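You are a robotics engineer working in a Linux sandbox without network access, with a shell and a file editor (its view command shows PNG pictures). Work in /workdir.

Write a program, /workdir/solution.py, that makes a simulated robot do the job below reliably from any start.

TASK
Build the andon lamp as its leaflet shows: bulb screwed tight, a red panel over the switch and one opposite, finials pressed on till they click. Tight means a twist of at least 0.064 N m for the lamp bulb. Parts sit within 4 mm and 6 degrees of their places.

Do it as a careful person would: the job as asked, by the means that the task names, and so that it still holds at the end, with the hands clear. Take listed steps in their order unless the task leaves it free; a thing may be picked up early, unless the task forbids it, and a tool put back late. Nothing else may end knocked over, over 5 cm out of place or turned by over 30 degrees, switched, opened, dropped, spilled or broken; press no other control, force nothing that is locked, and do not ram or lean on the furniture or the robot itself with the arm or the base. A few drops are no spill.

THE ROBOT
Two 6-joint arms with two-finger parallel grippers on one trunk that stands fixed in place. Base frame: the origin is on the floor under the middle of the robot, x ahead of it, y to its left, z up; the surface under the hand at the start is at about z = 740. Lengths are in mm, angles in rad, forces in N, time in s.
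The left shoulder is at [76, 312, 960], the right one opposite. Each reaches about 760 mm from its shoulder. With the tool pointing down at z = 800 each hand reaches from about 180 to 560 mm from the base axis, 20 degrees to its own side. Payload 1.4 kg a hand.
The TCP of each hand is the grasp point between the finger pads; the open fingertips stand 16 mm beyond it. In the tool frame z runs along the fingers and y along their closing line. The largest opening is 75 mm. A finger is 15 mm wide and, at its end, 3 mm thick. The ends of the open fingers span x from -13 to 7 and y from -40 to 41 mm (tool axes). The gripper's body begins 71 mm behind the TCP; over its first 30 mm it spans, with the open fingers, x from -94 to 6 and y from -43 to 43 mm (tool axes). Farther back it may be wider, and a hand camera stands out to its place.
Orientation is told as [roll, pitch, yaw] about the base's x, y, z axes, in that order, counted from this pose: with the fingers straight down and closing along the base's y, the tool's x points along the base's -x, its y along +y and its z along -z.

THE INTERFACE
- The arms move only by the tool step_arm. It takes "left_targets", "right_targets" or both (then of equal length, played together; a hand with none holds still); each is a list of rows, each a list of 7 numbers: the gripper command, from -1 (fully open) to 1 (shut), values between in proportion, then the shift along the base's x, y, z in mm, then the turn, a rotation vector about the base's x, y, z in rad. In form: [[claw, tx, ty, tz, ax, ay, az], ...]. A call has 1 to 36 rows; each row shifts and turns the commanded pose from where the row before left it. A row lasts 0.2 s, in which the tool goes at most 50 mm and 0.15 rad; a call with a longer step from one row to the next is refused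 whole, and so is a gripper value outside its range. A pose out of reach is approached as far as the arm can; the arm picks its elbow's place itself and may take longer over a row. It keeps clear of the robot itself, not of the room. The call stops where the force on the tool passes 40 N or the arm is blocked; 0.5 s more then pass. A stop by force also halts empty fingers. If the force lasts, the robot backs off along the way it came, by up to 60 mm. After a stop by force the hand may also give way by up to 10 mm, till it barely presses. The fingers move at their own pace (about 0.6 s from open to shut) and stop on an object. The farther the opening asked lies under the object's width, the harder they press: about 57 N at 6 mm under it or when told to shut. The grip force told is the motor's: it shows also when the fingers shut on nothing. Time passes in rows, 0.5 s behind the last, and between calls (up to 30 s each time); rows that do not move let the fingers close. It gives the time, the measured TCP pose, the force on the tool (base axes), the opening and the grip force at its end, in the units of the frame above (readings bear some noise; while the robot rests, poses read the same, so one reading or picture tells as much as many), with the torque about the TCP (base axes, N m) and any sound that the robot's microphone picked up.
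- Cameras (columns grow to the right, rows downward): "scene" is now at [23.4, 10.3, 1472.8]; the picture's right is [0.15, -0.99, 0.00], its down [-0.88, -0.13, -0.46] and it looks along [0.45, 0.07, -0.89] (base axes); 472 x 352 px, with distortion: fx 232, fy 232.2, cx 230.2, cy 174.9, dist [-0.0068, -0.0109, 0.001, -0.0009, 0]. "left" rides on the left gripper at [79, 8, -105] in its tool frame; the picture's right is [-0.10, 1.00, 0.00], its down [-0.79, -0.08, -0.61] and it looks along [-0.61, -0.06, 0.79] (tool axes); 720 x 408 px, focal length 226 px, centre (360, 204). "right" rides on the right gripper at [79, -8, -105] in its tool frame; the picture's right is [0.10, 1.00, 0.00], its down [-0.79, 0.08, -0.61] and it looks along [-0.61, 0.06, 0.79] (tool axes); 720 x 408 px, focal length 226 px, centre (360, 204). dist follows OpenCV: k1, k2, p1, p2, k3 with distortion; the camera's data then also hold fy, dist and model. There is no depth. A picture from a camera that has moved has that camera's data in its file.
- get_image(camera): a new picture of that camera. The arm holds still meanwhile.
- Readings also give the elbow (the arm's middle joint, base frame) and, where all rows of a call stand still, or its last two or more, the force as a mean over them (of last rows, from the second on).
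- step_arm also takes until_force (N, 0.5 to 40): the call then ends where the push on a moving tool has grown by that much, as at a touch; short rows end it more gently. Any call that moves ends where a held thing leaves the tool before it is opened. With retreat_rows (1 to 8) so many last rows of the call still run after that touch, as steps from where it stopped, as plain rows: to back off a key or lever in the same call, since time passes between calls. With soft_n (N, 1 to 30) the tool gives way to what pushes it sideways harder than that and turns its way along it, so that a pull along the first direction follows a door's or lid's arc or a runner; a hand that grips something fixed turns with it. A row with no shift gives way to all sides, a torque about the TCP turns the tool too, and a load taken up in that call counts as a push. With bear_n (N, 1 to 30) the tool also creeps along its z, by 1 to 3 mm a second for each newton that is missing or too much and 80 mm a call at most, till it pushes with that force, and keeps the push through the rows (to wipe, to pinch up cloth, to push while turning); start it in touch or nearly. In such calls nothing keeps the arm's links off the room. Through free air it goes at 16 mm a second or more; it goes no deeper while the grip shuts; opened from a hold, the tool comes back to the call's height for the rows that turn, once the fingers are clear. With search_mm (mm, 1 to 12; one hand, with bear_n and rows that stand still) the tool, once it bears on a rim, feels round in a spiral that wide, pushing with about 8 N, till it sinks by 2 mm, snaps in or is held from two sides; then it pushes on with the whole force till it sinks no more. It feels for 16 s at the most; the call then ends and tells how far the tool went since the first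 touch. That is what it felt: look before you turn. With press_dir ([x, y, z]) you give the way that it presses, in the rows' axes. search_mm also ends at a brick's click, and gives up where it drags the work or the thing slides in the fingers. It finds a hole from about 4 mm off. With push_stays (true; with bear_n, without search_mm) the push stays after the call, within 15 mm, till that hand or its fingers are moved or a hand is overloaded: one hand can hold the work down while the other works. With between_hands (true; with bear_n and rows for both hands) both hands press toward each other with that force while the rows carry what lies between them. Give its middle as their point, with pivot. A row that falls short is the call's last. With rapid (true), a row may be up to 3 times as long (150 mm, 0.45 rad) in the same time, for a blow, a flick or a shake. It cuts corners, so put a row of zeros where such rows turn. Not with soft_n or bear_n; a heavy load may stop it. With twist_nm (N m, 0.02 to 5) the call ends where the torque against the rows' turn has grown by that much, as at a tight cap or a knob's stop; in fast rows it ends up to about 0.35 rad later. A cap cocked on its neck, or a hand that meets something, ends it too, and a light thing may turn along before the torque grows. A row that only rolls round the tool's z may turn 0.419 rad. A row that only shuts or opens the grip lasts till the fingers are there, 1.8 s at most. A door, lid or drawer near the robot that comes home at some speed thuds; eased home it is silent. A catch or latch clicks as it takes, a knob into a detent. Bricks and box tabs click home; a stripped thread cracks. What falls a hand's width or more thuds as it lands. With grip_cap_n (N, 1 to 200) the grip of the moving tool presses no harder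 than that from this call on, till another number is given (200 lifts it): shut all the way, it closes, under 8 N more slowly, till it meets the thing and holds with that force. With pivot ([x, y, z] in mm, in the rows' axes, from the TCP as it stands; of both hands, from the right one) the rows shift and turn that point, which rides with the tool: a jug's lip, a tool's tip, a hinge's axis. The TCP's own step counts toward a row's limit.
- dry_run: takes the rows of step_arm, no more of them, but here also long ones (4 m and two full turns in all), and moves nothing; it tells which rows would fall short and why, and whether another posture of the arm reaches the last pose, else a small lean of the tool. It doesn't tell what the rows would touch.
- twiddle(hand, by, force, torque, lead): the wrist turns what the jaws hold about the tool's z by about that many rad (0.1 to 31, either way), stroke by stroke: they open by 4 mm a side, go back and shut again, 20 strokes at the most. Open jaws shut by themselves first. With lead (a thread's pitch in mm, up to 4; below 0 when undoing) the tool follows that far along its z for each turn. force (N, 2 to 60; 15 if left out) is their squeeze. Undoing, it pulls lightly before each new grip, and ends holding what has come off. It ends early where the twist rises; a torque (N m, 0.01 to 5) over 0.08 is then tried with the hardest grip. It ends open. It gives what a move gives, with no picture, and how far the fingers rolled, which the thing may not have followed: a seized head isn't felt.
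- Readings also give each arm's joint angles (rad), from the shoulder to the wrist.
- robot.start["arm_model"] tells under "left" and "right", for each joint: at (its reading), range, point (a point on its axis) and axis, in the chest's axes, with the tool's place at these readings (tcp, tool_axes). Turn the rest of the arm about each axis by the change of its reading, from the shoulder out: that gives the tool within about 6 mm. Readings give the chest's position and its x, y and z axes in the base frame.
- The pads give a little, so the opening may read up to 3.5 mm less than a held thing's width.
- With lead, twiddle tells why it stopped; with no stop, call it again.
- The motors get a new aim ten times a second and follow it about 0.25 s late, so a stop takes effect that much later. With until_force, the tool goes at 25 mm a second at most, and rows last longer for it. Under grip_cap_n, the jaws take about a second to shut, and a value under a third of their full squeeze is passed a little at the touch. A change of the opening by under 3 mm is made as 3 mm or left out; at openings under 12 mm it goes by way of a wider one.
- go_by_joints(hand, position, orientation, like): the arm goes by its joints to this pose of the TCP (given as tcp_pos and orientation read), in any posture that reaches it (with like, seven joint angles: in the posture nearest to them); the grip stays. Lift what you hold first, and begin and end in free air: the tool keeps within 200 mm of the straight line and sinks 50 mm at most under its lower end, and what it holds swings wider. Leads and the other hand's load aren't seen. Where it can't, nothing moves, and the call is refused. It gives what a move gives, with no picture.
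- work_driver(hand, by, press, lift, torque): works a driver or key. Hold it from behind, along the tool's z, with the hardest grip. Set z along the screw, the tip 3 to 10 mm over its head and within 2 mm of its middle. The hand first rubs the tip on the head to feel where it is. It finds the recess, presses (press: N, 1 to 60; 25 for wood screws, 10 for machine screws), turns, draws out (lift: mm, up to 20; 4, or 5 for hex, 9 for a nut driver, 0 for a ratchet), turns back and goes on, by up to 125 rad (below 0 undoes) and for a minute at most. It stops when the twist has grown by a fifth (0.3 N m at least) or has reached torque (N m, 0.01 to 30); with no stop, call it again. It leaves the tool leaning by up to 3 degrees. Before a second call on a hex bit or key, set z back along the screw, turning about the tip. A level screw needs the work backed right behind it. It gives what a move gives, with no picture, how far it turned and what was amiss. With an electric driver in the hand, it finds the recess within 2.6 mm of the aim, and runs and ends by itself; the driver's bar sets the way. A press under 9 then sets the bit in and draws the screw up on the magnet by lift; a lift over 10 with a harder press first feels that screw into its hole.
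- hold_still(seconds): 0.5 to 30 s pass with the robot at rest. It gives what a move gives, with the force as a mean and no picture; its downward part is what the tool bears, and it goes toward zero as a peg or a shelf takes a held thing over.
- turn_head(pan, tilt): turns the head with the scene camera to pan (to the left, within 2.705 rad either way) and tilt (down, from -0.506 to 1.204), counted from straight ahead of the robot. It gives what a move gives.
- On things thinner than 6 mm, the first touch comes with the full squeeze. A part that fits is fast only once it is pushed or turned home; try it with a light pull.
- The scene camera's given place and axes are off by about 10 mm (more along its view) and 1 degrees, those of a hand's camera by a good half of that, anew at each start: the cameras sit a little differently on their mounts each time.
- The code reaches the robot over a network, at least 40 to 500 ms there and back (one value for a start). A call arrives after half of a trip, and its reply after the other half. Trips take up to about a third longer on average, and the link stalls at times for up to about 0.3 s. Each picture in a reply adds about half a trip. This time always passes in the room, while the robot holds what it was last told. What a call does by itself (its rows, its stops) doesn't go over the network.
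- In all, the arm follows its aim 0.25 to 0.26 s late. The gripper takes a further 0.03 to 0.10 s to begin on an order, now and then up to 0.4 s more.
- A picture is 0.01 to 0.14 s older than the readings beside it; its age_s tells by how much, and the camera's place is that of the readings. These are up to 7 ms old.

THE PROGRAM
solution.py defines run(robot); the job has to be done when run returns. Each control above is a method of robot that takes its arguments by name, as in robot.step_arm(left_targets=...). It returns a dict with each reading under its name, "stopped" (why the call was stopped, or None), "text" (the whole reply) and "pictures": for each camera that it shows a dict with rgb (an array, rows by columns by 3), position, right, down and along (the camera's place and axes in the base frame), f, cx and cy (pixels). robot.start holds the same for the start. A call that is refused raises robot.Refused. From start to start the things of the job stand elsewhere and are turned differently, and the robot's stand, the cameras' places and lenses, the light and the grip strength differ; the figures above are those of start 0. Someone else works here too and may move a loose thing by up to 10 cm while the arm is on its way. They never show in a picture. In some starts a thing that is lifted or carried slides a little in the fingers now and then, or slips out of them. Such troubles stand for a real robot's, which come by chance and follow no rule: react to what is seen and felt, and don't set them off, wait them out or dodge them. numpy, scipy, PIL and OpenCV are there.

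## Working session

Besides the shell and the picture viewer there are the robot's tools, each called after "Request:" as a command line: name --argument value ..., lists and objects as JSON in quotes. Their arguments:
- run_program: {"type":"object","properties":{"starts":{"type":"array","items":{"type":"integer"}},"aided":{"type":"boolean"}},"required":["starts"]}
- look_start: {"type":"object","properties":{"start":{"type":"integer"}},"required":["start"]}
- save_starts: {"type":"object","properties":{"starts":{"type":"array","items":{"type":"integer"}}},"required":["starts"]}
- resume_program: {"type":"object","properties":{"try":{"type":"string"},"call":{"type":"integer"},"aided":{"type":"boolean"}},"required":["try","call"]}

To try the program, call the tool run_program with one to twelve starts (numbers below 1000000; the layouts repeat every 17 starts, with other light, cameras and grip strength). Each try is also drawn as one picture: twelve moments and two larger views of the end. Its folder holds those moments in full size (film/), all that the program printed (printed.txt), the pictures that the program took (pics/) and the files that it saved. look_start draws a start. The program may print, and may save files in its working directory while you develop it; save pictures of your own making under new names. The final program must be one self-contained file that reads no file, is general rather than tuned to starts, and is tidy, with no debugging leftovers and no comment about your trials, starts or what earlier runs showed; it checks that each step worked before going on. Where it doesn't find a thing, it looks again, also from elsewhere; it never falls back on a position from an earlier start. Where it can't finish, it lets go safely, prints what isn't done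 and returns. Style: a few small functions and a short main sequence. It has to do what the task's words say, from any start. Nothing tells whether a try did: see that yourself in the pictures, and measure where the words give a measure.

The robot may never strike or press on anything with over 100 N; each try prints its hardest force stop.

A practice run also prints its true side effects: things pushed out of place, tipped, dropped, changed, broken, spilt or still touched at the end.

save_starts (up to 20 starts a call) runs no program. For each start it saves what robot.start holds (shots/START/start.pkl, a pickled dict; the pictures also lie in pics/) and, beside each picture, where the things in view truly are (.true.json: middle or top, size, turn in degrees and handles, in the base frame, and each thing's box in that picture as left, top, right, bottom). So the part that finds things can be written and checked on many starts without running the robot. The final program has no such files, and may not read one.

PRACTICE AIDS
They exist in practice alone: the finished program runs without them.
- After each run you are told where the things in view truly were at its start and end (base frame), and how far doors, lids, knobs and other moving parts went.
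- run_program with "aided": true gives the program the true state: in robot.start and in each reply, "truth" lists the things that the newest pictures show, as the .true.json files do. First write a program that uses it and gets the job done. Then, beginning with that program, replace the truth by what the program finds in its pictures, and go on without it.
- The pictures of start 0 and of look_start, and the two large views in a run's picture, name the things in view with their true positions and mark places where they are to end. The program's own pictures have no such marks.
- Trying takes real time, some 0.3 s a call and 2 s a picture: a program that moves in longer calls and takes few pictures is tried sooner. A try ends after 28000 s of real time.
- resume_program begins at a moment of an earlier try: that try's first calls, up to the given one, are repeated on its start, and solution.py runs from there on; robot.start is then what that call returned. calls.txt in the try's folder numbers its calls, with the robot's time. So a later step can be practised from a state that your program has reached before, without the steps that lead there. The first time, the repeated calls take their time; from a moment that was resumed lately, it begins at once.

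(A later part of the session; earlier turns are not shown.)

```bash
cd /workdir && cat src/a_geometry.py src/b_parts.py src/d_kinematics.py
```

```text
"""Builds the andon lamp with two soft, uncalibrated arms.

Everything is measured by fitting solid models to the edges in the pictures.
Poses are 4x4 matrices in mm.  The world frame stands on the board under the
middle of the lamp base, with z up and the switch on the -x side.
"""
import functools
import itertools

import cv2
import numpy as np
from scipy.linalg import block_diag
from scipy.sparse.csgraph import dijkstra
from scipy.spatial import ConvexHull
from scipy.spatial.transform import Rotation

# ---------------------------------------------------------------- poses

inv = np.linalg.inv
norm = np.linalg.norm
X, Y, Z = np.eye(3)
RANDOM = np.random.default_rng(0)


def pose(shift=(0, 0, 0), turn=(0, 0, 0)):
    """The pose with this origin and this rotation vector."""
    T = np.eye(4)
    T[:3, :3] = cv2.Rodrigues(np.array(turn, float))[0]
    T[:3, 3] = shift
    return T


def twist(T):
    """Shift and rotation vector of a pose, as six numbers."""
    return np.r_[T[:3, 3], Rotation.from_matrix(T[:3, :3]).as_rotvec()]


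def nudged(T, step):
    """T shifted and turned about its own origin, along the outer axes."""
    out = pose(turn=step[3:]) @ T
    out[:3, 3] = T[:3, 3] + step[:3]
    return out


def gap(A, B):
    """The step that nudges A onto B."""
    return np.r_[B[:3, 3] - A[:3, 3], twist(B @ inv(A))[3:]]


def slid(distance, way):
    """Shifts along a direction, for any array of distances."""
    T = np.tile(np.eye(4), np.shape(distance) + (1, 1))
    T[..., :3, 3] = np.multiply.outer(distance, way)
    return T


def raised(T, height):
    return slid(height, Z) @ T


def frame(x, y, z, origin):
    T = np.eye(4)
    T[:3] = np.column_stack([x, y, z, origin])
    return T


def apply(T, points):
    return points @ T[:3, :3].T + T[:3, 3]


def slopes(function, size):
    """Derivatives of a pose-valued function of some numbers about zero, one column each."""
    centre = function(np.zeros(size))
    return np.array([gap(centre, function(1e-4 * e)) for e in np.eye(size)]).T / 1e-4


def unit(v):
    return v / np.maximum(norm(v, axis=-1, keepdims=True), 1e-9)


# ---------------------------------------------------------------- solids

COLOURS = dict(
    room=(170, 140, 110), table=(220, 188, 133), felt=(178, 173, 158), dark=(175, 118, 88),
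    light=(243, 228, 186), hole=(35, 25, 20), green=(119, 217, 136), white=(240, 237, 232),
    glass=(240, 235, 222), steel=(180, 165, 150), brass=(204, 164, 68), red=(235, 108, 70),
    cream=(240, 218, 180), black=(60, 55, 55), post=(130, 82, 62), groove=(65, 40, 30))
MATERIAL = {name: i for i, name in enumerate(COLOURS)}
LOG_COLOUR = np.log(np.array(list(COLOURS.values())) + 25.0)
MAX_FACES = 18


def box(material, x, y, z):
    """A block; each span is (from, to), or a width that is centred on zero."""
    spans = [(-s / 2, s / 2) if np.isscalar(s) else s for s in (x, y, z)]
    return [(material, np.array(list(itertools.product(*spans)), float))]


def lathe(material, profile, at=(0, 0)):
    """A round body along z from a profile of (diameter, height) pairs."""
    a = np.arange(16) * np.pi / 8
    rings = [np.c_[at[0] + 0.505 * d * np.cos(a), at[1] + 0.505 * d * np.sin(a), np.full(16, z)]
             for d, z in profile]
    return [(material, np.r_[low, high]) for low, high in zip(rings, rings[1:])]


def placed(solids, T):
    return [(material, apply(T, points)) for material, points in solids]


def faces_and_edges(points):
    """Planes of a convex hull, and its edges with the normals on their two sides."""
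    hull = ConvexHull(points)
    _, first, face = np.unique(hull.equations.round(4) + 0.0, axis=0,
                               return_index=True, return_inverse=True)
    planes, face, edges = hull.equations[first], face.ravel(), []
    for i, k in itertools.product(range(len(face)), range(3)):
        j = hull.neighbors[i, k]
        if face[i] < face[j]:
            a, b = points[np.delete(hull.simplices[i], k)]
            stops = np.linspace(a, b, int(norm(b - a) // 50) + 2)
            edges += [[*ends, *planes[[face[i], face[j]], :3]] for ends in zip(stops, stops[1:])]
    return planes, edges


class Shape:
    """A rigid body made of convex solids."""

    def __init__(self, solids):
        self.solids = solids
        hulls = [faces_and_edges(points) for _, points in solids]
        self.planes = np.array([np.resize(planes, (MAX_FACES, 4)) for planes, _ in hulls])
        self.edges = np.array([edge for _, edges in hulls for edge in edges])
        self.material = np.array([MATERIAL[material] for material, _ in solids])
        self.corners = np.array([box(None, *zip(p.min(0), p.max(0)))[0][1] for _, p in solids])
        self.points = np.concatenate([points for _, points in solids])

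    def planes_at(self, T):
        return self.planes @ inv(T)


# ---------------------------------------------------------------- the kit and the gripper

CORNERS = list(itertools.product((1, -1), repeat=2))
BASE_TOP, RECESS_FLOOR, POCKET_FLOOR, TABLE_TOP = 35.3, 29.7, 13.2, -11.0
FELT = (-206.0, 124.8), (-445.5, 445.5)
STANDS = [(75, -170 - 60 * k) for k in range(4)]
RACKS = [(-157 + 70 * k, 170) for k in range(4)]
RING = (-19.6, -350.2)


def rim(material, outer, inner, z):
    """A square frame round a rectangular hole."""
    solids = []
    for s in (1, -1):
        solids += box(material, sorted((s * inner[0] / 2, s * outer / 2)), outer, z)
        solids += box(material, inner[0], sorted((s * inner[1] / 2, s * outer / 2)), z)
    return solids


def base_solids():
    solids = rim("dark", 142.5, (57, 57), (0, BASE_TOP)) + rim("post", 57, (30.6, 46.4), (0, RECESS_FLOOR))
    solids += box("post", 30.6, 46.4, (0, POCKET_FLOOR)) + box("brass", (-71.8, -71.25), 44, (7, 26))
    for a, b in CORNERS:
        solids += placed(box("hole", 11.9, 11.9, (-1, 0.02)), pose([55 * a, 55 * b, BASE_TOP]))
    return solids


def stand_solids():
    solids = []
    for stand in STANDS:
        solids += placed(box("light", 21.2, 21.2, (0, 18.6)), pose([*stand, 0]))
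    for (x, y), (a, b) in itertools.product(RACKS, CORNERS):
        solids += placed(box("light", 5.0, 11.6, (0, 19.3)), pose([x + 4.6 * a, y + 38 * b, 0]))
    return solids + lathe("light", [(30.4, 0), (30.4, 14)], RING) + lathe("post", [(17, 13), (17, 14.02)], RING)


def post_solids():
    solids = box("post", 11, 11, (-88, -67.6)) + box("groove", 9.6, 9.6, (-67.6, 56.5))
    for a, b in CORNERS:
        solids += placed(box("post", 6.7, 6.7, (-67.6, 56.5)), pose([5.9 * a, 5.9 * b, 0]))
    return solids + lathe("light", [(7, 56.5), (7, 88)])


def rail_solids(material, low):
    holes = [lathe("hole", [(8.1, low - 0.02), (8.1, low + 11.02)], (x, 0))[0] for x in (55, -55)]
    return box(material, 156, 18.2, (low, low + 11)) + holes


def finger_solids(side, carriage):
    """A finger with its pad in the plane y = 0, on the side of y with the given sign."""
    bend = [(5.4, 0, -10), (5.4, 7.7, -10), (-28.5, 7.7, -10), (-28.5, 0.7, -10)]
    tip = [(5.7, 0, 16), (5.7, 2.7, 16), (-6.4, 2.7, 16), (-6.4, 0, 16)]
    root = [(9, 4, -62.1), (9, 22.7, -62.1), (-60, 23.2, -62.1), (-78.2, 4.8, -62.1), (5.5, 23.3, -46.9)]
    solids = [("black", np.array(bend + tip, float)), ("black", np.array(bend + root, float))]
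    if carriage:
        solids += box("black", (-62.4, 5.6), (4, 23.8), (-66.7, -62.1))
        solids += box("black", (-12, 5.6), (-34.8, 4), (-66.7, -62.1))
        solids += box("black", (-12, 3.6), (-34.8, -5), (-74, -66.7))
    return placed(solids, np.diag([1, side, 1, 1]))


def palm_solids(side):
    outline = [(-8, -38.1), (-8, 42.7), (-46, -38.2), (-46, 38), (-80, -36), (-80, 36)]
    plate = np.array([(x, y, z) for x, y in outline for z in (-84, -78.5)])
    solids = box("black", (-22, -1.7), (-37, 43.6), (-78.5, -70.8)) + [("black", plate)]
    return placed(solids, np.diag([1, side, 1, 1]))


MOTOR = Shape(lathe("black", [(62, -190), (62, -85)], (-44, 0)))
BRACKET = Shape(box("black", (-15, 70), 40, (-140, -105)) + box("black", (62, 104), 56, (-138, -93)))
SHAPES = {
    "table": Shape(box("table", (-300, 400), 1500, (-60, TABLE_TOP))),
    "board": Shape(box("felt", *FELT, (-1, 0)) + box("light", (-209.4, 128.2), 897.8, (TABLE_TOP, -2))),
    "stands": Shape(stand_solids()),
    "base": Shape(base_solids()),
    "bin": Shape(box("brass", (154, 390), (-581, -274), (TABLE_TOP, 70))),
    "leaflet": Shape(placed(box("white", 2, 422.5, (0, 304.5)), pose(turn=0.51 * Y))),
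    "battery": Shape(box("green", 45.2, 29.6, 16.2)),
    "holder": Shape(box("white", 55.6, 55.6, (-15.0, -7.2)) + lathe("white", [(26, -7.2), (26, 14.8)])
                    + lathe("post", [(16.6, 14), (16.6, 14.82)])),
    "bulb": Shape(lathe("steel", [(14.4, -32), (14.4, -13.5)])
                  + lathe("glass", [(14, -13.5), (32, 1.2), (32, 19.8), (16, 32)])),
    "post": Shape(post_solids()),
    "red panel": Shape(box("light", 99, 4, 124) + box("red", 83, 4.04, 108)),
    "cream panel": Shape(box("light", 99, 4, 124) + box("cream", 83, 4.04, 108)),
    "plain rail": Shape(rail_solids("dark", -5.5)),
    "lipped rail": Shape(rail_solids("light", 0) + box("light", 89, 18.2, (-11, 0))),
    "finial": Shape(lathe("brass", [(15.6, -9.1), (15.6, 1.8), (14, 4.8), (9.6, 7.7), (1, 9.6)])),
}


# ---------------------------------------------------------------- kinematics

LOWEST = np.array([-2.583, -1.536, 0.035, -1.536, 0.035, -2.059])
HIGHEST = np.array([3.019, 2.059, 3.054, 1.536, 3.107, 2.059])
UPPER_ARM, FOREARM, FOREARM_BEND, WRIST = 264.0, 252.24, 0.2402, 74.0
TOOL_DOWN = np.diag([-1.0, 1, -1, 1])
FLANGE = TOOL_DOWN @ pose([44, 0, 166.3])


def spin(axis, angle):
    """Turns about a coordinate axis, for any array of angles."""
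    i, j = (axis + 1) % 3, (axis + 2) % 3
    T = np.tile(np.eye(4), np.shape(angle) + (1, 1))
    T[..., i, i] = T[..., j, j] = np.cos(angle)
    T[..., j, i], T[..., i, j] = np.sin(angle), -np.sin(angle)
    return T


def links(side, q):
    """Poses of forearm, wrist and tool in the robot's frame, for joint angles q[..., 6]."""
    q = np.moveaxis(q, -1, 0)
    shoulder = pose([60, 300 * side, 960]) @ spin(2, -side * q[0]) @ pose(20 * X) @ spin(1, q[1])
    forearm = shoulder @ pose(UPPER_ARM * Z) @ spin(1, q[2] - np.pi / 2)
    wrist = forearm @ pose([245, 0, 60]) @ spin(1, q[3] - np.pi / 2) @ pose(-WRIST * Z)
    return forearm, wrist, wrist @ spin(0, side * (q[4] - np.pi / 2)) @ spin(2, side * q[5]) @ FLANGE


def joint_angles(side, T):
    """Joint angles for tool poses T[..., 4, 4]; out of reach, the arm comes out stretched."""
    wrist = T @ inv(FLANGE)
    x, y, z = np.moveaxis(wrist[..., :3, 3] - [60, 300 * side, 960], -1, 0)
    heading = np.arctan2(y, x)
    R = spin(2, -heading) @ wrist
    pitch, roll = np.arctan2(R[..., 0, 2], R[..., 2, 2]), np.arctan2(R[..., 1, 0], R[..., 1, 1])
    lean = -np.arcsin(np.clip(R[..., 1, 2], -1, 1))
    out, up = np.hypot(x, y) - 20 + WRIST * np.sin(pitch), z + WRIST * np.cos(pitch)
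    span = np.hypot(out, up)
    bend = np.arccos(np.clip((span ** 2 - UPPER_ARM ** 2 - FOREARM ** 2) / (2 * UPPER_ARM * FOREARM), -1, 1))
    shoulder = np.arctan2(out, up) - np.arctan2(FOREARM * np.sin(bend), UPPER_ARM + FOREARM * np.cos(bend))
    elbow = bend + FOREARM_BEND
    return np.stack([-side * heading, shoulder, elbow, pitch - shoulder - elbow + np.pi,
                     side * lean + np.pi / 2, side * roll], -1)


def reach_left(q):
    """How far joint angles lie inside their limits, and from the stretched elbow, in rad."""
    return np.minimum(np.minimum(q - LOWEST, HIGHEST - q).min(-1), 0.5 * (q[..., 2] - FOREARM_BEND - 0.15))
```

```bash
cd /workdir && cat src/e_arm.py src/f_room.py src/g_bench.py
```

```text
# ---------------------------------------------------------------- one arm

OPEN = 75.0
SHAKE = np.outer([20, -17, 14, -11, 8, -5, 2, 0], [0.6, 1.7, -1.2, 1.2, 1, 0.9]) / 1000
# Errors of an arm: its stand, joint zeros, sag per joint, tool offset, and play in the joints.
STAND, ZERO, SAG, TIP, PLAY = (slice(6 * i, 6 * i + 6) for i in range(5))
ERROR_SPREAD = np.r_[15, 15, 10, np.array([10, 10, 12, 5, 4, 3, 50, 45, 50, 1, 4, 4, 7, 4, 1]) / 1000,
                     0.6, 0.6, 0.6, np.array([3, 3, 3, 2.6, 1.1, 1, 1.5, 2, 1.6]) / 1000]
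STIFFNESS = np.array([80, 80, 80, 10, 10, 10]) * 1000.0
USUAL_SAG, BACKLASH = np.array([[0, 8, 4, 10, 0, 0], [0, 0, 0, 1.8, 2.6, 0.8]]) / 1000


class Setback(Exception):
    """A step did not work out, and may be tried again."""


def gravity_loads(side, q):
    """Roughly how hard gravity turns each joint, on a scale of one."""
    def height(angles):
        return apply_each(links(side, angles)[2], np.array([-40.0, 0, -110]))[..., 2]

    sinking = (height(q)[..., None] - height(q[..., None, :] + 1e-4 * np.eye(6))) / 1e-4
    return sinking / [400, 400, 250, 130, 60, 20]


def apply_each(T, points):
    return (T[..., :3, :3] @ points[..., None])[..., 0] + T[..., :3, 3]


def claw_for(width):
    return float(np.clip(1 - 2 * width / OPEN, -1, 1))


def paces(rows):
    """Shares of the way after each row of a move that starts and ends gently."""
    count = int(rows) + 3 if rows > 0.5 else 1
    pace = np.minimum(np.arange(1, count + 1), np.arange(count, 0, -1)).clip(0, 3)
    return np.cumsum(pace) / pace.sum()


class Arm:
    """Moves one arm, and keeps an estimate of how its true pose differs from its readings."""

    def __init__(self, robot, name):
        self.robot, self.name, self.side = robot, name, 1 if name == "left" else -1
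        self.stand = np.eye(4)
        self.errors, self.cover = np.zeros(30), np.diag(ERROR_SPREAD ** 2)
        right, along = (unit(np.array([a, b * self.side, c])) * s for a, b, c, s in
                        ((-0.098, 0.995, 0, self.side), (-0.609, -0.06, 0.791, 1)))
        self.mount = frame(right, np.cross(along, right), along, [79, 8 * self.side, -104.5])
        self.fingers = [Shape(finger_solids(s, s == self.side)) for s in (1, -1)]
        self.palm = Shape(palm_solids(self.side))
        self.held, self.claw, self.refused, self.heard = None, -1.0, [], ""
        self.read(robot.start)
        self.aim = self.seen_at = self.q

    def read(self, reply):
        tool = pose(reply[self.name + "_tcp_pos"],
                    Rotation.from_euler("xyz", reply[self.name + "_orientation"]).as_rotvec())
        self.q = joint_angles(self.side, tool @ TOOL_DOWN)
        self.width, self.reply = reply[self.name + "_grip_width"], reply
        self.heard += reply.get("heard", "")
        self.force, self.torque = (np.array(reply[self.name + key]) for key in ("_ft_force", "_torque"))

    def slack(self, q, errors):
        load = gravity_loads(self.side, q)
        return errors[ZERO] + errors[PLAY] + (USUAL_SAG + errors[SAG]) * load + BACKLASH * np.tanh(8 * load)

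    def frames(self, q, errors=None):
        """True poses of forearm, wrist and tool in the world, at readings q."""
        e = self.errors if errors is None else errors
        forearm, wrist, tool = links(self.side, q + self.slack(q, e))
        return pose(*e[STAND].reshape(2, 3)) @ self.stand @ np.stack(
            [forearm, wrist, tool @ pose(*e[TIP].reshape(2, 3))], -3)

    @property
    def tool(self):
        return self.frames(self.q)[2]

    def angles(self, T):
        """Readings that put the tool at the poses T, and how far inside the reach they are."""
        stand, tip = (pose(*self.errors[part].reshape(2, 3)) for part in (STAND, TIP))
        true = joint_angles(self.side, inv(stand @ self.stand) @ T @ inv(tip))
        q = true - self.slack(true - self.slack(true, self.errors), self.errors)
        missed = norm(self.frames(q)[..., 2, :3, 3] - T[..., :3, 3], axis=-1)
        return q, np.where(missed < 0.3, reach_left(q), -1)

    def rough_reach(self, T):
        q = joint_angles(self.side, inv(self.stand) @ T)
        return np.where(q[..., 2] > FOREARM_BEND + 1e-3, reach_left(q), -1)

    def doubt(self):
        """Covariance of the tool's pose, and the gain that turns a correction of it into errors."""
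        kept = np.ones(30)
        kept[PLAY] = np.exp(-abs(self.q - self.seen_at).max() / 0.4 - 0.02)
        self.errors, self.seen_at = self.errors * kept, self.q
        self.cover = self.cover * np.outer(kept, kept) + np.diag((1 - kept ** 2) * ERROR_SPREAD ** 2)
        H = slopes(lambda step: self.frames(self.q, self.errors + step)[2], 30)
        spread = H @ self.cover @ H.T
        return spread, self.cover @ H.T @ inv(spread)

    def learn(self, correction, narrowing, gain):
        self.errors = self.errors + gain @ correction
        self.cover = self.cover - gain @ narrowing @ gain.T

    def hand(self, width=None):
        """The gripper's bodies in the tool's frame."""
        half = (self.width if width is None else width) / 2
        return [(self.fingers[0], pose(half * Y)), (self.fingers[1], pose(-half * Y)),
                (self.palm, np.eye(4)), (MOTOR, np.eye(4))]

    def picture(self):
        return View(self.robot.get_image(camera=self.name)["pictures"][self.name])

    def steps(self, path):
        tools = links(self.side, np.array(path))[2]
        return np.array([gap(a, b) for a, b in zip(tools, tools[1:])])

    def play(self, path, **options):
        """Sends joint angles as rows."""
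        steps, stops = self.steps([self.aim, *path]), [self.aim, *path]
        counts = np.maximum(norm(steps[:, :3], axis=1) / 48, norm(steps[:, 3:], axis=1) / 0.14).astype(int) + 1
        path = [q for a, b, n in zip(stops, stops[1:], counts) for q in np.linspace(a, b, n + 1)[1:]]
        for first in range(0, len(path), 36):
            part = np.array(path[first:first + 36])
            rows = [[self.claw, *map(float, step)] for step in self.steps(np.r_[[self.aim], part])]
            self.read(self.robot.step_arm(**{self.name + "_targets": rows}, **options))
            self.aim = part[-1]
            short = "out of reach" in self.reply["text"]
            if "robot's body" in self.reply["text"]:
                self.refused.append(path[-1])
            if self.reply["stopped"] or short or abs(self.q - self.aim)[:3].max() > 0.3:
                self.aim = self.q
                raise Setback(f"the {self.name} arm was stopped: {self.reply['stopped'] or 'it fell short'}")

    def eased(self, start, end, speed):
        """Joint angles for each row of a smooth move at about this many mm a second."""
        steps = self.steps(np.linspace(start, end, 11))
        rows = 10 * max(norm(steps[:, :3], axis=1).max() / min(0.2 * speed, 45),
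                        norm(steps[:, 3:], axis=1).max() / min(0.001 * speed, 0.135))
        return list(start + np.outer(paces(rows), end - start))

    def move(self, stops, shake=True):
        """Moves through joint angles in free air; a fading shake at the end frees the joints of their friction."""
        path = [q for a, b in zip([self.aim] + list(stops), stops) for q in self.eased(a, b, 200)]
        self.play(path + list(path[-1] + SHAKE) * shake)
        if shake:
            self.aim = self.q

    def reachable(self, T, margin=-0.04):
        q, reach = self.angles(T)
        if np.min(reach) < margin:
            raise Setback(f"out of the {self.name} arm's reach")
        return q

    def glide(self, T, shake=False, speed=80):
        """Moves the tool's aim straight to a pose."""
        start = self.frames(self.aim)[2]
        step = gap(start, T)
        shares = paces(5 * norm(step * [1, 1, 1, 150, 150, 150]) / speed)
        path = list(self.reachable(np.array([nudged(start, share * step) for share in shares])))
        self.play(path + list(path[-1] + SHAKE) if shake else path)

    def settle(self, T, tolerance=1.0, tries=2):
        """Brings the tool straight to a pose in free air, as exactly as it can."""
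        for _ in range(tries):
            self.glide(T, shake=True)
            self.aim, miss = self.q, gap(self.tool, T)
            if norm(miss[:3] * [1, 1, 0.5]) < tolerance:
                break

    def feel(self, T, point, steps, **options):
        """Works the tool through small steps about the pose T, with the joints trembling against their friction.

        Each step tells its number of rows, and the shift, the turn about the point and the push at the point
        that are reached by then.  The aim leads the soft joints by as much as they give under that push.
        """
        ends = np.cumsum([step[0] for step in steps])
        rows = np.arange(1, ends[-1] + 1)
        values = np.array([np.interp(rows, ends, column) for column in np.array([np.r_[s[1:]] for s in steps]).T]).T
        q = self.reachable(np.array([pose(point + v[:3], v[3:6]) @ pose(-point) @ T for v in values]), -0.12)
        moved = apply_each(self.frames(q[:, None] + 1e-4 * np.eye(7, 6, -1))[:, :, 2], apply(inv(T), point))
        give = np.einsum("njk,nk->nj", moved[:, 1:] - moved[:, :1], values[:, 6:]) / 1e-4 / STIFFNESS
        tremble = np.outer((-1) ** rows * np.minimum(1, (ends[-1] - rows) / 4), 0.7 * SHAKE[0])
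        self.play(q + give + tremble, **options)

    def set_fingers(self, width, **options):
        self.claw = claw_for(width)
        self.play([self.aim], **options)


# ---------------------------------------------------------------- keeping clear

ROOMY = 16.0
LEVER = np.array([400, 400, 300, 200, 200, 100])
TRUNK = Shape(box("black", (-200, 147), 832, (600, 852)) + box("black", (-60, 75), 110, (852, 1600))
              + [block for y, half in itertools.product((300, -300), ((45, 28), (28, 45)))
                 for block in placed(box("black", 2 * half[0], 2 * half[1], (852, 975)), pose([60, y, 0]))])
OPEN_HAND = Shape(placed(finger_solids(1, False), pose(37.5 * Y)) + placed(finger_solids(-1, False), pose(-37.5 * Y)))
LIMBS = [Shape(box("white", (0, 245), 80, (-35, 100))), Shape(box("black", 80, 90, (-40, 112)))]


@functools.cache
def skin(shape, spacing):
    """Points spread over the faces of a body."""
    points = []
    for _, corners in shape.solids:
        for triangle in corners[ConvexHull(corners).simplices]:
            n = int(norm(triangle - np.roll(triangle, 1, 0), axis=1).max() / spacing * 2) + 1
            points.append([(i, j, n - i - j) for i in range(n + 1) for j in range(n + 1 - i)] @ triangle / n)
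    points = np.concatenate(points)
    outermost = points[np.argsort(-norm(points - points.mean(0), axis=1))]
    return outermost[np.unique(outermost // spacing, axis=0, return_index=True)[1]]


@functools.cache
def patches(shape, spacing):
    """The skin of a body in bunches of 16 neighbouring points."""
    bunches, ready = [skin(shape, spacing)], []
    while bunches:
        p = bunches.pop()
        if len(p) <= 16:
            ready.append(np.resize(p, (16, 3)))
        else:
            bunches += np.array_split(p[np.argsort(p[:, np.ptp(p, axis=0).argmax()])], 2)
    return np.array(ready)


class Obstacles:
    """Bodies in the world, each of their solids taken as a block."""

    def __init__(self, bodies):
        self.into = np.array([pose(-c.mean(0)) @ inv(T) for shape, T in bodies for c in shape.corners])
        self.half = np.concatenate([np.ptp(shape.corners, axis=1) / 2 for shape, _ in bodies])

    @staticmethod
    def distance(local, half):
        out = abs(local) - half
        return norm(np.maximum(out, 0), axis=-1) + np.minimum(out.max(-1), 0)

    def gaps(self, points):
        """Distance from each point to the nearest block."""
        return functools.reduce(np.minimum, (self.distance(apply(T, points), half)
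                                             for T, half in zip(self.into, self.half)))

    def clearance(self, shape, poses, spacing, berth=0.0):
        """Free room round a body at each of its poses, less the berth it needs, up to ROOMY."""
        points = patches(shape, spacing)
        centres = points.mean(1)
        radii, middle = norm(points - centres[:, None], axis=2).max(1), centres.mean(0)
        local = self.into @ poses[:, None]
        bound = norm(points - middle, axis=2).max() + berth + ROOMY
        which, block = np.nonzero(self.distance(apply_each(local, middle), self.half) < bound)
        local, half = local[which, block, :3].transpose(0, 2, 1), self.half[block, None]
        pair, patch = np.nonzero(self.distance(centres @ local[:, :3] + local[:, 3:], half) < radii + berth + ROOMY)
        near = self.distance(points[patch] @ local[pair, :3] + local[pair, 3:], half[pair]).min(1)
        room = np.full(len(poses), ROOMY)
        np.minimum.at(room, which[pair], near - berth)
        return room


def arm_clearance(arm, q, obstacles, width, load=None):
    """Free room round the arm at joint angles q[n]; load is (shape, pose in the tool's frame)."""
    forearm, wrist, tool = np.moveaxis(arm.frames(q), 1, 0)
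    parts = [(finger, tool @ slid(s * width / 2, Y), 4, 0) for finger, s in zip(arm.fingers, (1, -1))]
    parts += [(arm.palm, tool, 8, 2), (MOTOR, tool, 10, 3), (BRACKET, tool, 8, 3)]
    parts += [(load[0], tool @ load[1], 6, 0)] if load else []
    limbs = [(shape, T, 16, 6) for shape, T in zip(LIMBS, (forearm, wrist))]
    trunk, told = Obstacles([(TRUNK, np.eye(4))]), links(arm.side, q)[2]
    own = [(OPEN_HAND, told, 12, 28), (MOTOR, told, 16, 12), (BRACKET, told, 16, 0)]
    own += [(load[0], told @ load[1], 12, 10)] if load else []
    refused = [norm((q - bad) * LEVER, axis=1) / 4 - 10 for bad in arm.refused]
    return np.min([obstacles.clearance(*part) for part in parts + limbs]
                  + [trunk.clearance(*part) for part in own] + refused, axis=0)


def route(start, goal, clearance):
    """Joint angles to pass on a free way, by a lazy road map."""
    ends = np.array([start, goal])
    allowed = 0.8 * np.minimum(clearance(ends), ROOMY) - 1

    def blocked(q):
        need = allowed + 0.08 * norm((q[:, None] - ends) * LEVER, axis=2)
        return clearance(q) < need.min(1).clip(None, ROOMY - 1)

    def free(a, b):
        return not blocked(np.linspace(a, b, int(norm((b - a) * LEVER) / 14) + 3)).any()

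    if free(start, goal):
        return [goal]
    for size in (100, 300):
        nodes = start + RANDOM.uniform(-0.3, 1.3, (size, 1)).clip(0, 1) * (goal - start)
        nodes += RANDOM.uniform(0.1, 1, (size, 1)) * RANDOM.normal([0, -0.3, -0.1, -0.2, 0, 0], 0.25, (size, 6))
        nodes = nodes[reach_left(nodes) > 0.05]
        nodes = np.r_[ends, nodes[~blocked(nodes)]]
        cost, known = norm((nodes[:, None] - nodes) * LEVER, axis=2) + 60, set()
        for _ in range(size):
            _, following = dijkstra(cost, indices=1, return_predecessors=True)
            way = [0]
            while way[-1] not in (1, -9999):
                way.append(following[way[-1]])
            if way[-1] != 1:
                break
            for a, b in zip(way, way[1:]):
                if (a, b) not in known and not free(nodes[a], nodes[b]):
                    cost[a, b] = cost[b, a] = np.inf
                    cost[[a, b]] *= 1.03
                    break
                known.add((a, b))
            else:
                return list(nodes[way[1:]])
    raise Setback("no free way for the arm")


# ---------------------------------------------------------------- the bench and what is on it

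PARKED = np.array([-0.72, -0.05, 1.55, 1.4, 1.57, -0.3])
FIXED = np.zeros(6)
IN_RACK = np.array([0.8, 1.5, 0.3, 0.004, 0.02, 0.01])
NUDGED = np.array([2.0, 2.0, 0.015])
STANDING = np.array([0.5, 0.5, 0.3, 0.004, 0.004, 0.02])


class Thing:
    """Something on the bench.  While it is held, pose and cover are in the tool's frame."""

    def __init__(self, kind, T, spread=FIXED, landmark=False):
        self.kind, self.shape, self.pose = kind, SHAPES[kind], T
        self.cover, self.landmark, self.seated = np.diag(np.square(spread)), landmark, False
        self.rest = None


def kit():
    """The things whose places on the board are given."""
    things = [Thing("table", np.eye(4)), Thing("bin", np.eye(4))]
    things += [Thing(kind, np.eye(4), landmark=True) for kind in ("board", "stands", "base")]
    things += [Thing("post", pose([*stand, 88]), STANDING, True) for stand in STANDS]
    return things + [Thing(kind, pose([*rack, 62], np.pi / 2 * Z), IN_RACK)
                     for kind, rack in zip(2 * ["red panel", "cream panel"], RACKS)]


class Bench:
    """The robot's picture of the bench, kept up to date with its cameras."""

    def __init__(self, robot):
        self.robot, self.things = robot, kit()
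        self.arms = [Arm(robot, "left"), Arm(robot, "right")]
        self.head_error, self.last_seen = np.eye(4), {}
        self.base = next(thing for thing in self.things if thing.kind == "base")
        self.base.seated, self.lamp_cover = True, np.diag(NUDGED ** 2) / 25

    def other(self, arm):
        return self.arms[arm is self.arms[0]]

    def loose(self):
        return [t for t in self.things if t.rest is not None and t not in (arm.held for arm in self.arms)]

    def bodies(self, without=()):
        """Shapes and poses of the things that no hand holds."""
        left_out = [*without, *(arm.held for arm in self.arms)]
        return [(thing.shape, thing.pose) for thing in self.things if thing not in left_out]

    def arm_bodies(self, arm):
        forearm, wrist, tool = arm.frames(arm.q)
        hand = arm.hand() + [(BRACKET, np.eye(4))]
        return [(shape, tool @ T) for shape, T in hand] + list(zip(LIMBS, (forearm, wrist)))

    def obstacles(self, without=(), more=()):
        """What stands on the table and the board."""
        floor = [t for t in self.things if t.kind in ("table", "board")]
        return Obstacles(self.bodies([*without, *floor]) + list(more))

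    def travel(self, arm, goal, shake=True):
        """Takes an arm to joint angles on a free way, once the other arm is parked."""
        other = self.other(arm)
        if abs(other.q - PARKED).max() > 0.1 and goal is not PARKED:
            self.travel(other, PARKED, shake=False)
        obstacles, load = Obstacles(self.bodies() + self.arm_bodies(other)), arm.held and (arm.held.shape, arm.held.pose)
        width = max(arm.width, OPEN * (1 - arm.claw) / 2)
        arm.move(route(arm.aim, goal, lambda q: arm_clearance(arm, q, obstacles, width, load)), shake)

    def look(self, arm, free=(), view=None):
        """Takes a picture, and corrects the poses of the arm, the lamp and the free things by it."""
        view = view or arm.picture()
        spread, gain = arm.doubt()
        tool, eye = arm.tool, inv(arm.mount)
        held = [a.held for a in self.arms]
        marks = [t for t in self.things if t.kind not in ("table", "bin") and t not in [*free, *held]]
        view.pose = tool @ arm.mount

        def model(x):
            world = eye @ inv(nudged(tool, x[:6]))
            lamp = world @ self.lamp_slide(x[6:9])
            poses = [nudged(t.pose, step) for t, step in zip(free, x[9:].reshape(-1, 6))] + [t.pose for t in marks]
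            return [[(t.shape, (lamp if t.seated else world) @ T) for t, T in zip([*free, *marks], poses)]]

        rest = self.bodies([*free, *marks]) + self.arm_bodies(self.other(arm))
        hand = arm.hand() + ([(arm.held.shape, arm.held.pose)] if arm.held else [])
        others = [(shape, inv(view.pose) @ T) for shape, T in rest] + [(shape, eye @ T) for shape, T in hand]
        prior = block_diag(spread, self.lamp_cover, *(t.cover + 1e-8 * np.eye(6) for t in free))
        faith = [1] * len(free) + [1 if t.landmark else 0.01 for t in marks]
        lost, view.quality = np.trace(spread[3:, 3:]) > 0.02 ** 2, -1
        for attempt in range(10 if lost else 1):
            trial = Fit([view], model, [others], prior, faith=faith)
            trial.y[:6] = RANDOM.normal(0, 1, 6) * (attempt > 0)
            found, size = trial.align().support()
            quality = found @ (size * faith) / (size @ faith + 50)
            if quality > view.quality:
                fit, share, length, view.quality = trial, found, size, quality
            if quality > 0.6:
                break
        view.placed = bool(view.quality > (0.5 if lost else 0.25))
        for k, thing in enumerate(free):
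            own = slice(6 * k + 9, 6 * k + 15)
            thing.pose, thing.cover = nudged(thing.pose, fit.x[own]), fit.covariance[own, own]
            thing.share, thing.length = share[k], length[k]
        if view.placed:
            arm.learn(fit.x[:6], spread - fit.covariance[:6, :6], gain)
            self.move_lamp(self.lamp_slide(fit.x[6:9]))
            self.lamp_cover = fit.covariance[6:9, 6:9] + np.diag(NUDGED ** 2) / 400
        view.pose = arm.tool @ arm.mount
        view.others = view.sees([body for a in self.arms for body in self.arm_bodies(a)])
        return view

    def lamp_slide(self, step):
        """The motion of the lamp when it slides and turns on the board."""
        return self.base.pose @ pose([*step[:2], 0], step[2] * Z) @ inv(self.base.pose)

    def move_lamp(self, motion):
        for thing in self.things:
            if thing.seated:
                thing.pose = motion @ thing.pose

    def head_view(self):
        view = View(self.robot.get_image(camera="scene")["pictures"]["scene"])
        view.pose = self.head_error @ self.arms[0].stand @ view.told
        view.others = view.sees([body for arm in self.arms for body in self.arm_bodies(arm)])
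        return view

    def find_board(self, view):
        """Sets the world frame from a picture of the head camera."""
        bodies = [(t.shape, t.pose) for t in self.things if t.kind != "table"]
        for _ in range(12):
            guess = pose([RANDOM.normal(465, 25), RANDOM.uniform(-100, 200), 751])
            view.pose = inv(guess) @ view.told

            def model(x):
                return [[(shape, inv(view.pose) @ pose(x[:3], x[3:]) @ T) for shape, T in bodies]]

            fit = Fit([view], model, [[(SHAPES["table"], inv(view.pose))]], [45, 70, 12, 0.015, 0.015, 0.04])
            share, _ = fit.search((8, 5, 3, 2, 1.2), 1200).refine().support()
            if share[3] > 0.5 and share.mean() > 0.4:
                world = guess @ pose(fit.x[:3], fit.x[3:])
                scale = (view.told[2, 3] - 751) / (view.told[2, 3] - world[2, 3])
                upright = pose(view.told[:3, 3] + scale * (world - view.told)[:3, 3], twist(world)[5] * Z)
                self.head_error = inv(world) @ upright
                for arm in self.arms:
                    arm.stand = inv(upright)
                view.pose = inv(world) @ view.told
                return True
        return False

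    def find_leaflet(self, view):
        others = [(shape, inv(view.pose) @ T) for shape, T in self.bodies()]
        best = 0, pose([150, 40, TABLE_TOP])
        for y in (-60, 10, 80, 150):
            def at(x):
                return pose([200 + x[0], y + x[1], TABLE_TOP], x[2] * Z)

            fit = Fit([view], lambda x: [[(SHAPES["leaflet"], inv(view.pose) @ at(x))]], [others], [30, 40, 0.08])
            share = fit.search((6, 3, 1.5)).refine().support()[0][0]
            if share > max(best[0], 0.4):
                best = share, at(fit.x)
        self.things.append(Thing("leaflet", best[1]))


def calibrate_mount(arm, views, widths):
    """Finds where the camera sits on the hand from the gripper's outline in its own pictures."""
    def model(x):
        return [[(shape, inv(nudged(arm.mount, x)) @ T) for shape, T in arm.hand(w)[:3]] for w in widths]

    others = [[(MOTOR, inv(arm.mount))]] * len(views)
    fits = [Fit(views, model, others, [5, 5, 5, 0.008, 0.008, 0.008]).search((8, 5, 3, 2)).refine((4, 3, 2, 1.5))
            for _ in range(3)]
    best = max(fits, key=lambda fit: fit.support()[0].mean())
    arm.mount = nudged(arm.mount, best.x)


def viewpoints(bench, arm, targets, distance, lowest):
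    """Reachable, roomy joint angles from which the hand camera looks at one of the targets."""
    n = 3000
    turns = spin(2, RANDOM.uniform(-np.pi, np.pi, n)) @ spin(1, RANDOM.normal(0, 0.4, n))
    tools = turns @ spin(0, RANDOM.normal(0, 0.3, n)) @ TOOL_DOWN
    spot = arm.mount[:3, 3] + np.outer(RANDOM.uniform(*distance, n), [-0.25, 0, 0.97])
    tools[:, :3, 3] = targets[RANDOM.integers(len(targets), size=n)] - apply_each(tools, spot)
    q, reach = arm.angles(tools)
    q = q[(reach > 0.08) & (tools[:, 2, 3] > lowest)][:150]
    return q[arm_clearance(arm, q, bench.obstacles(), OPEN) >= ROOMY]
```

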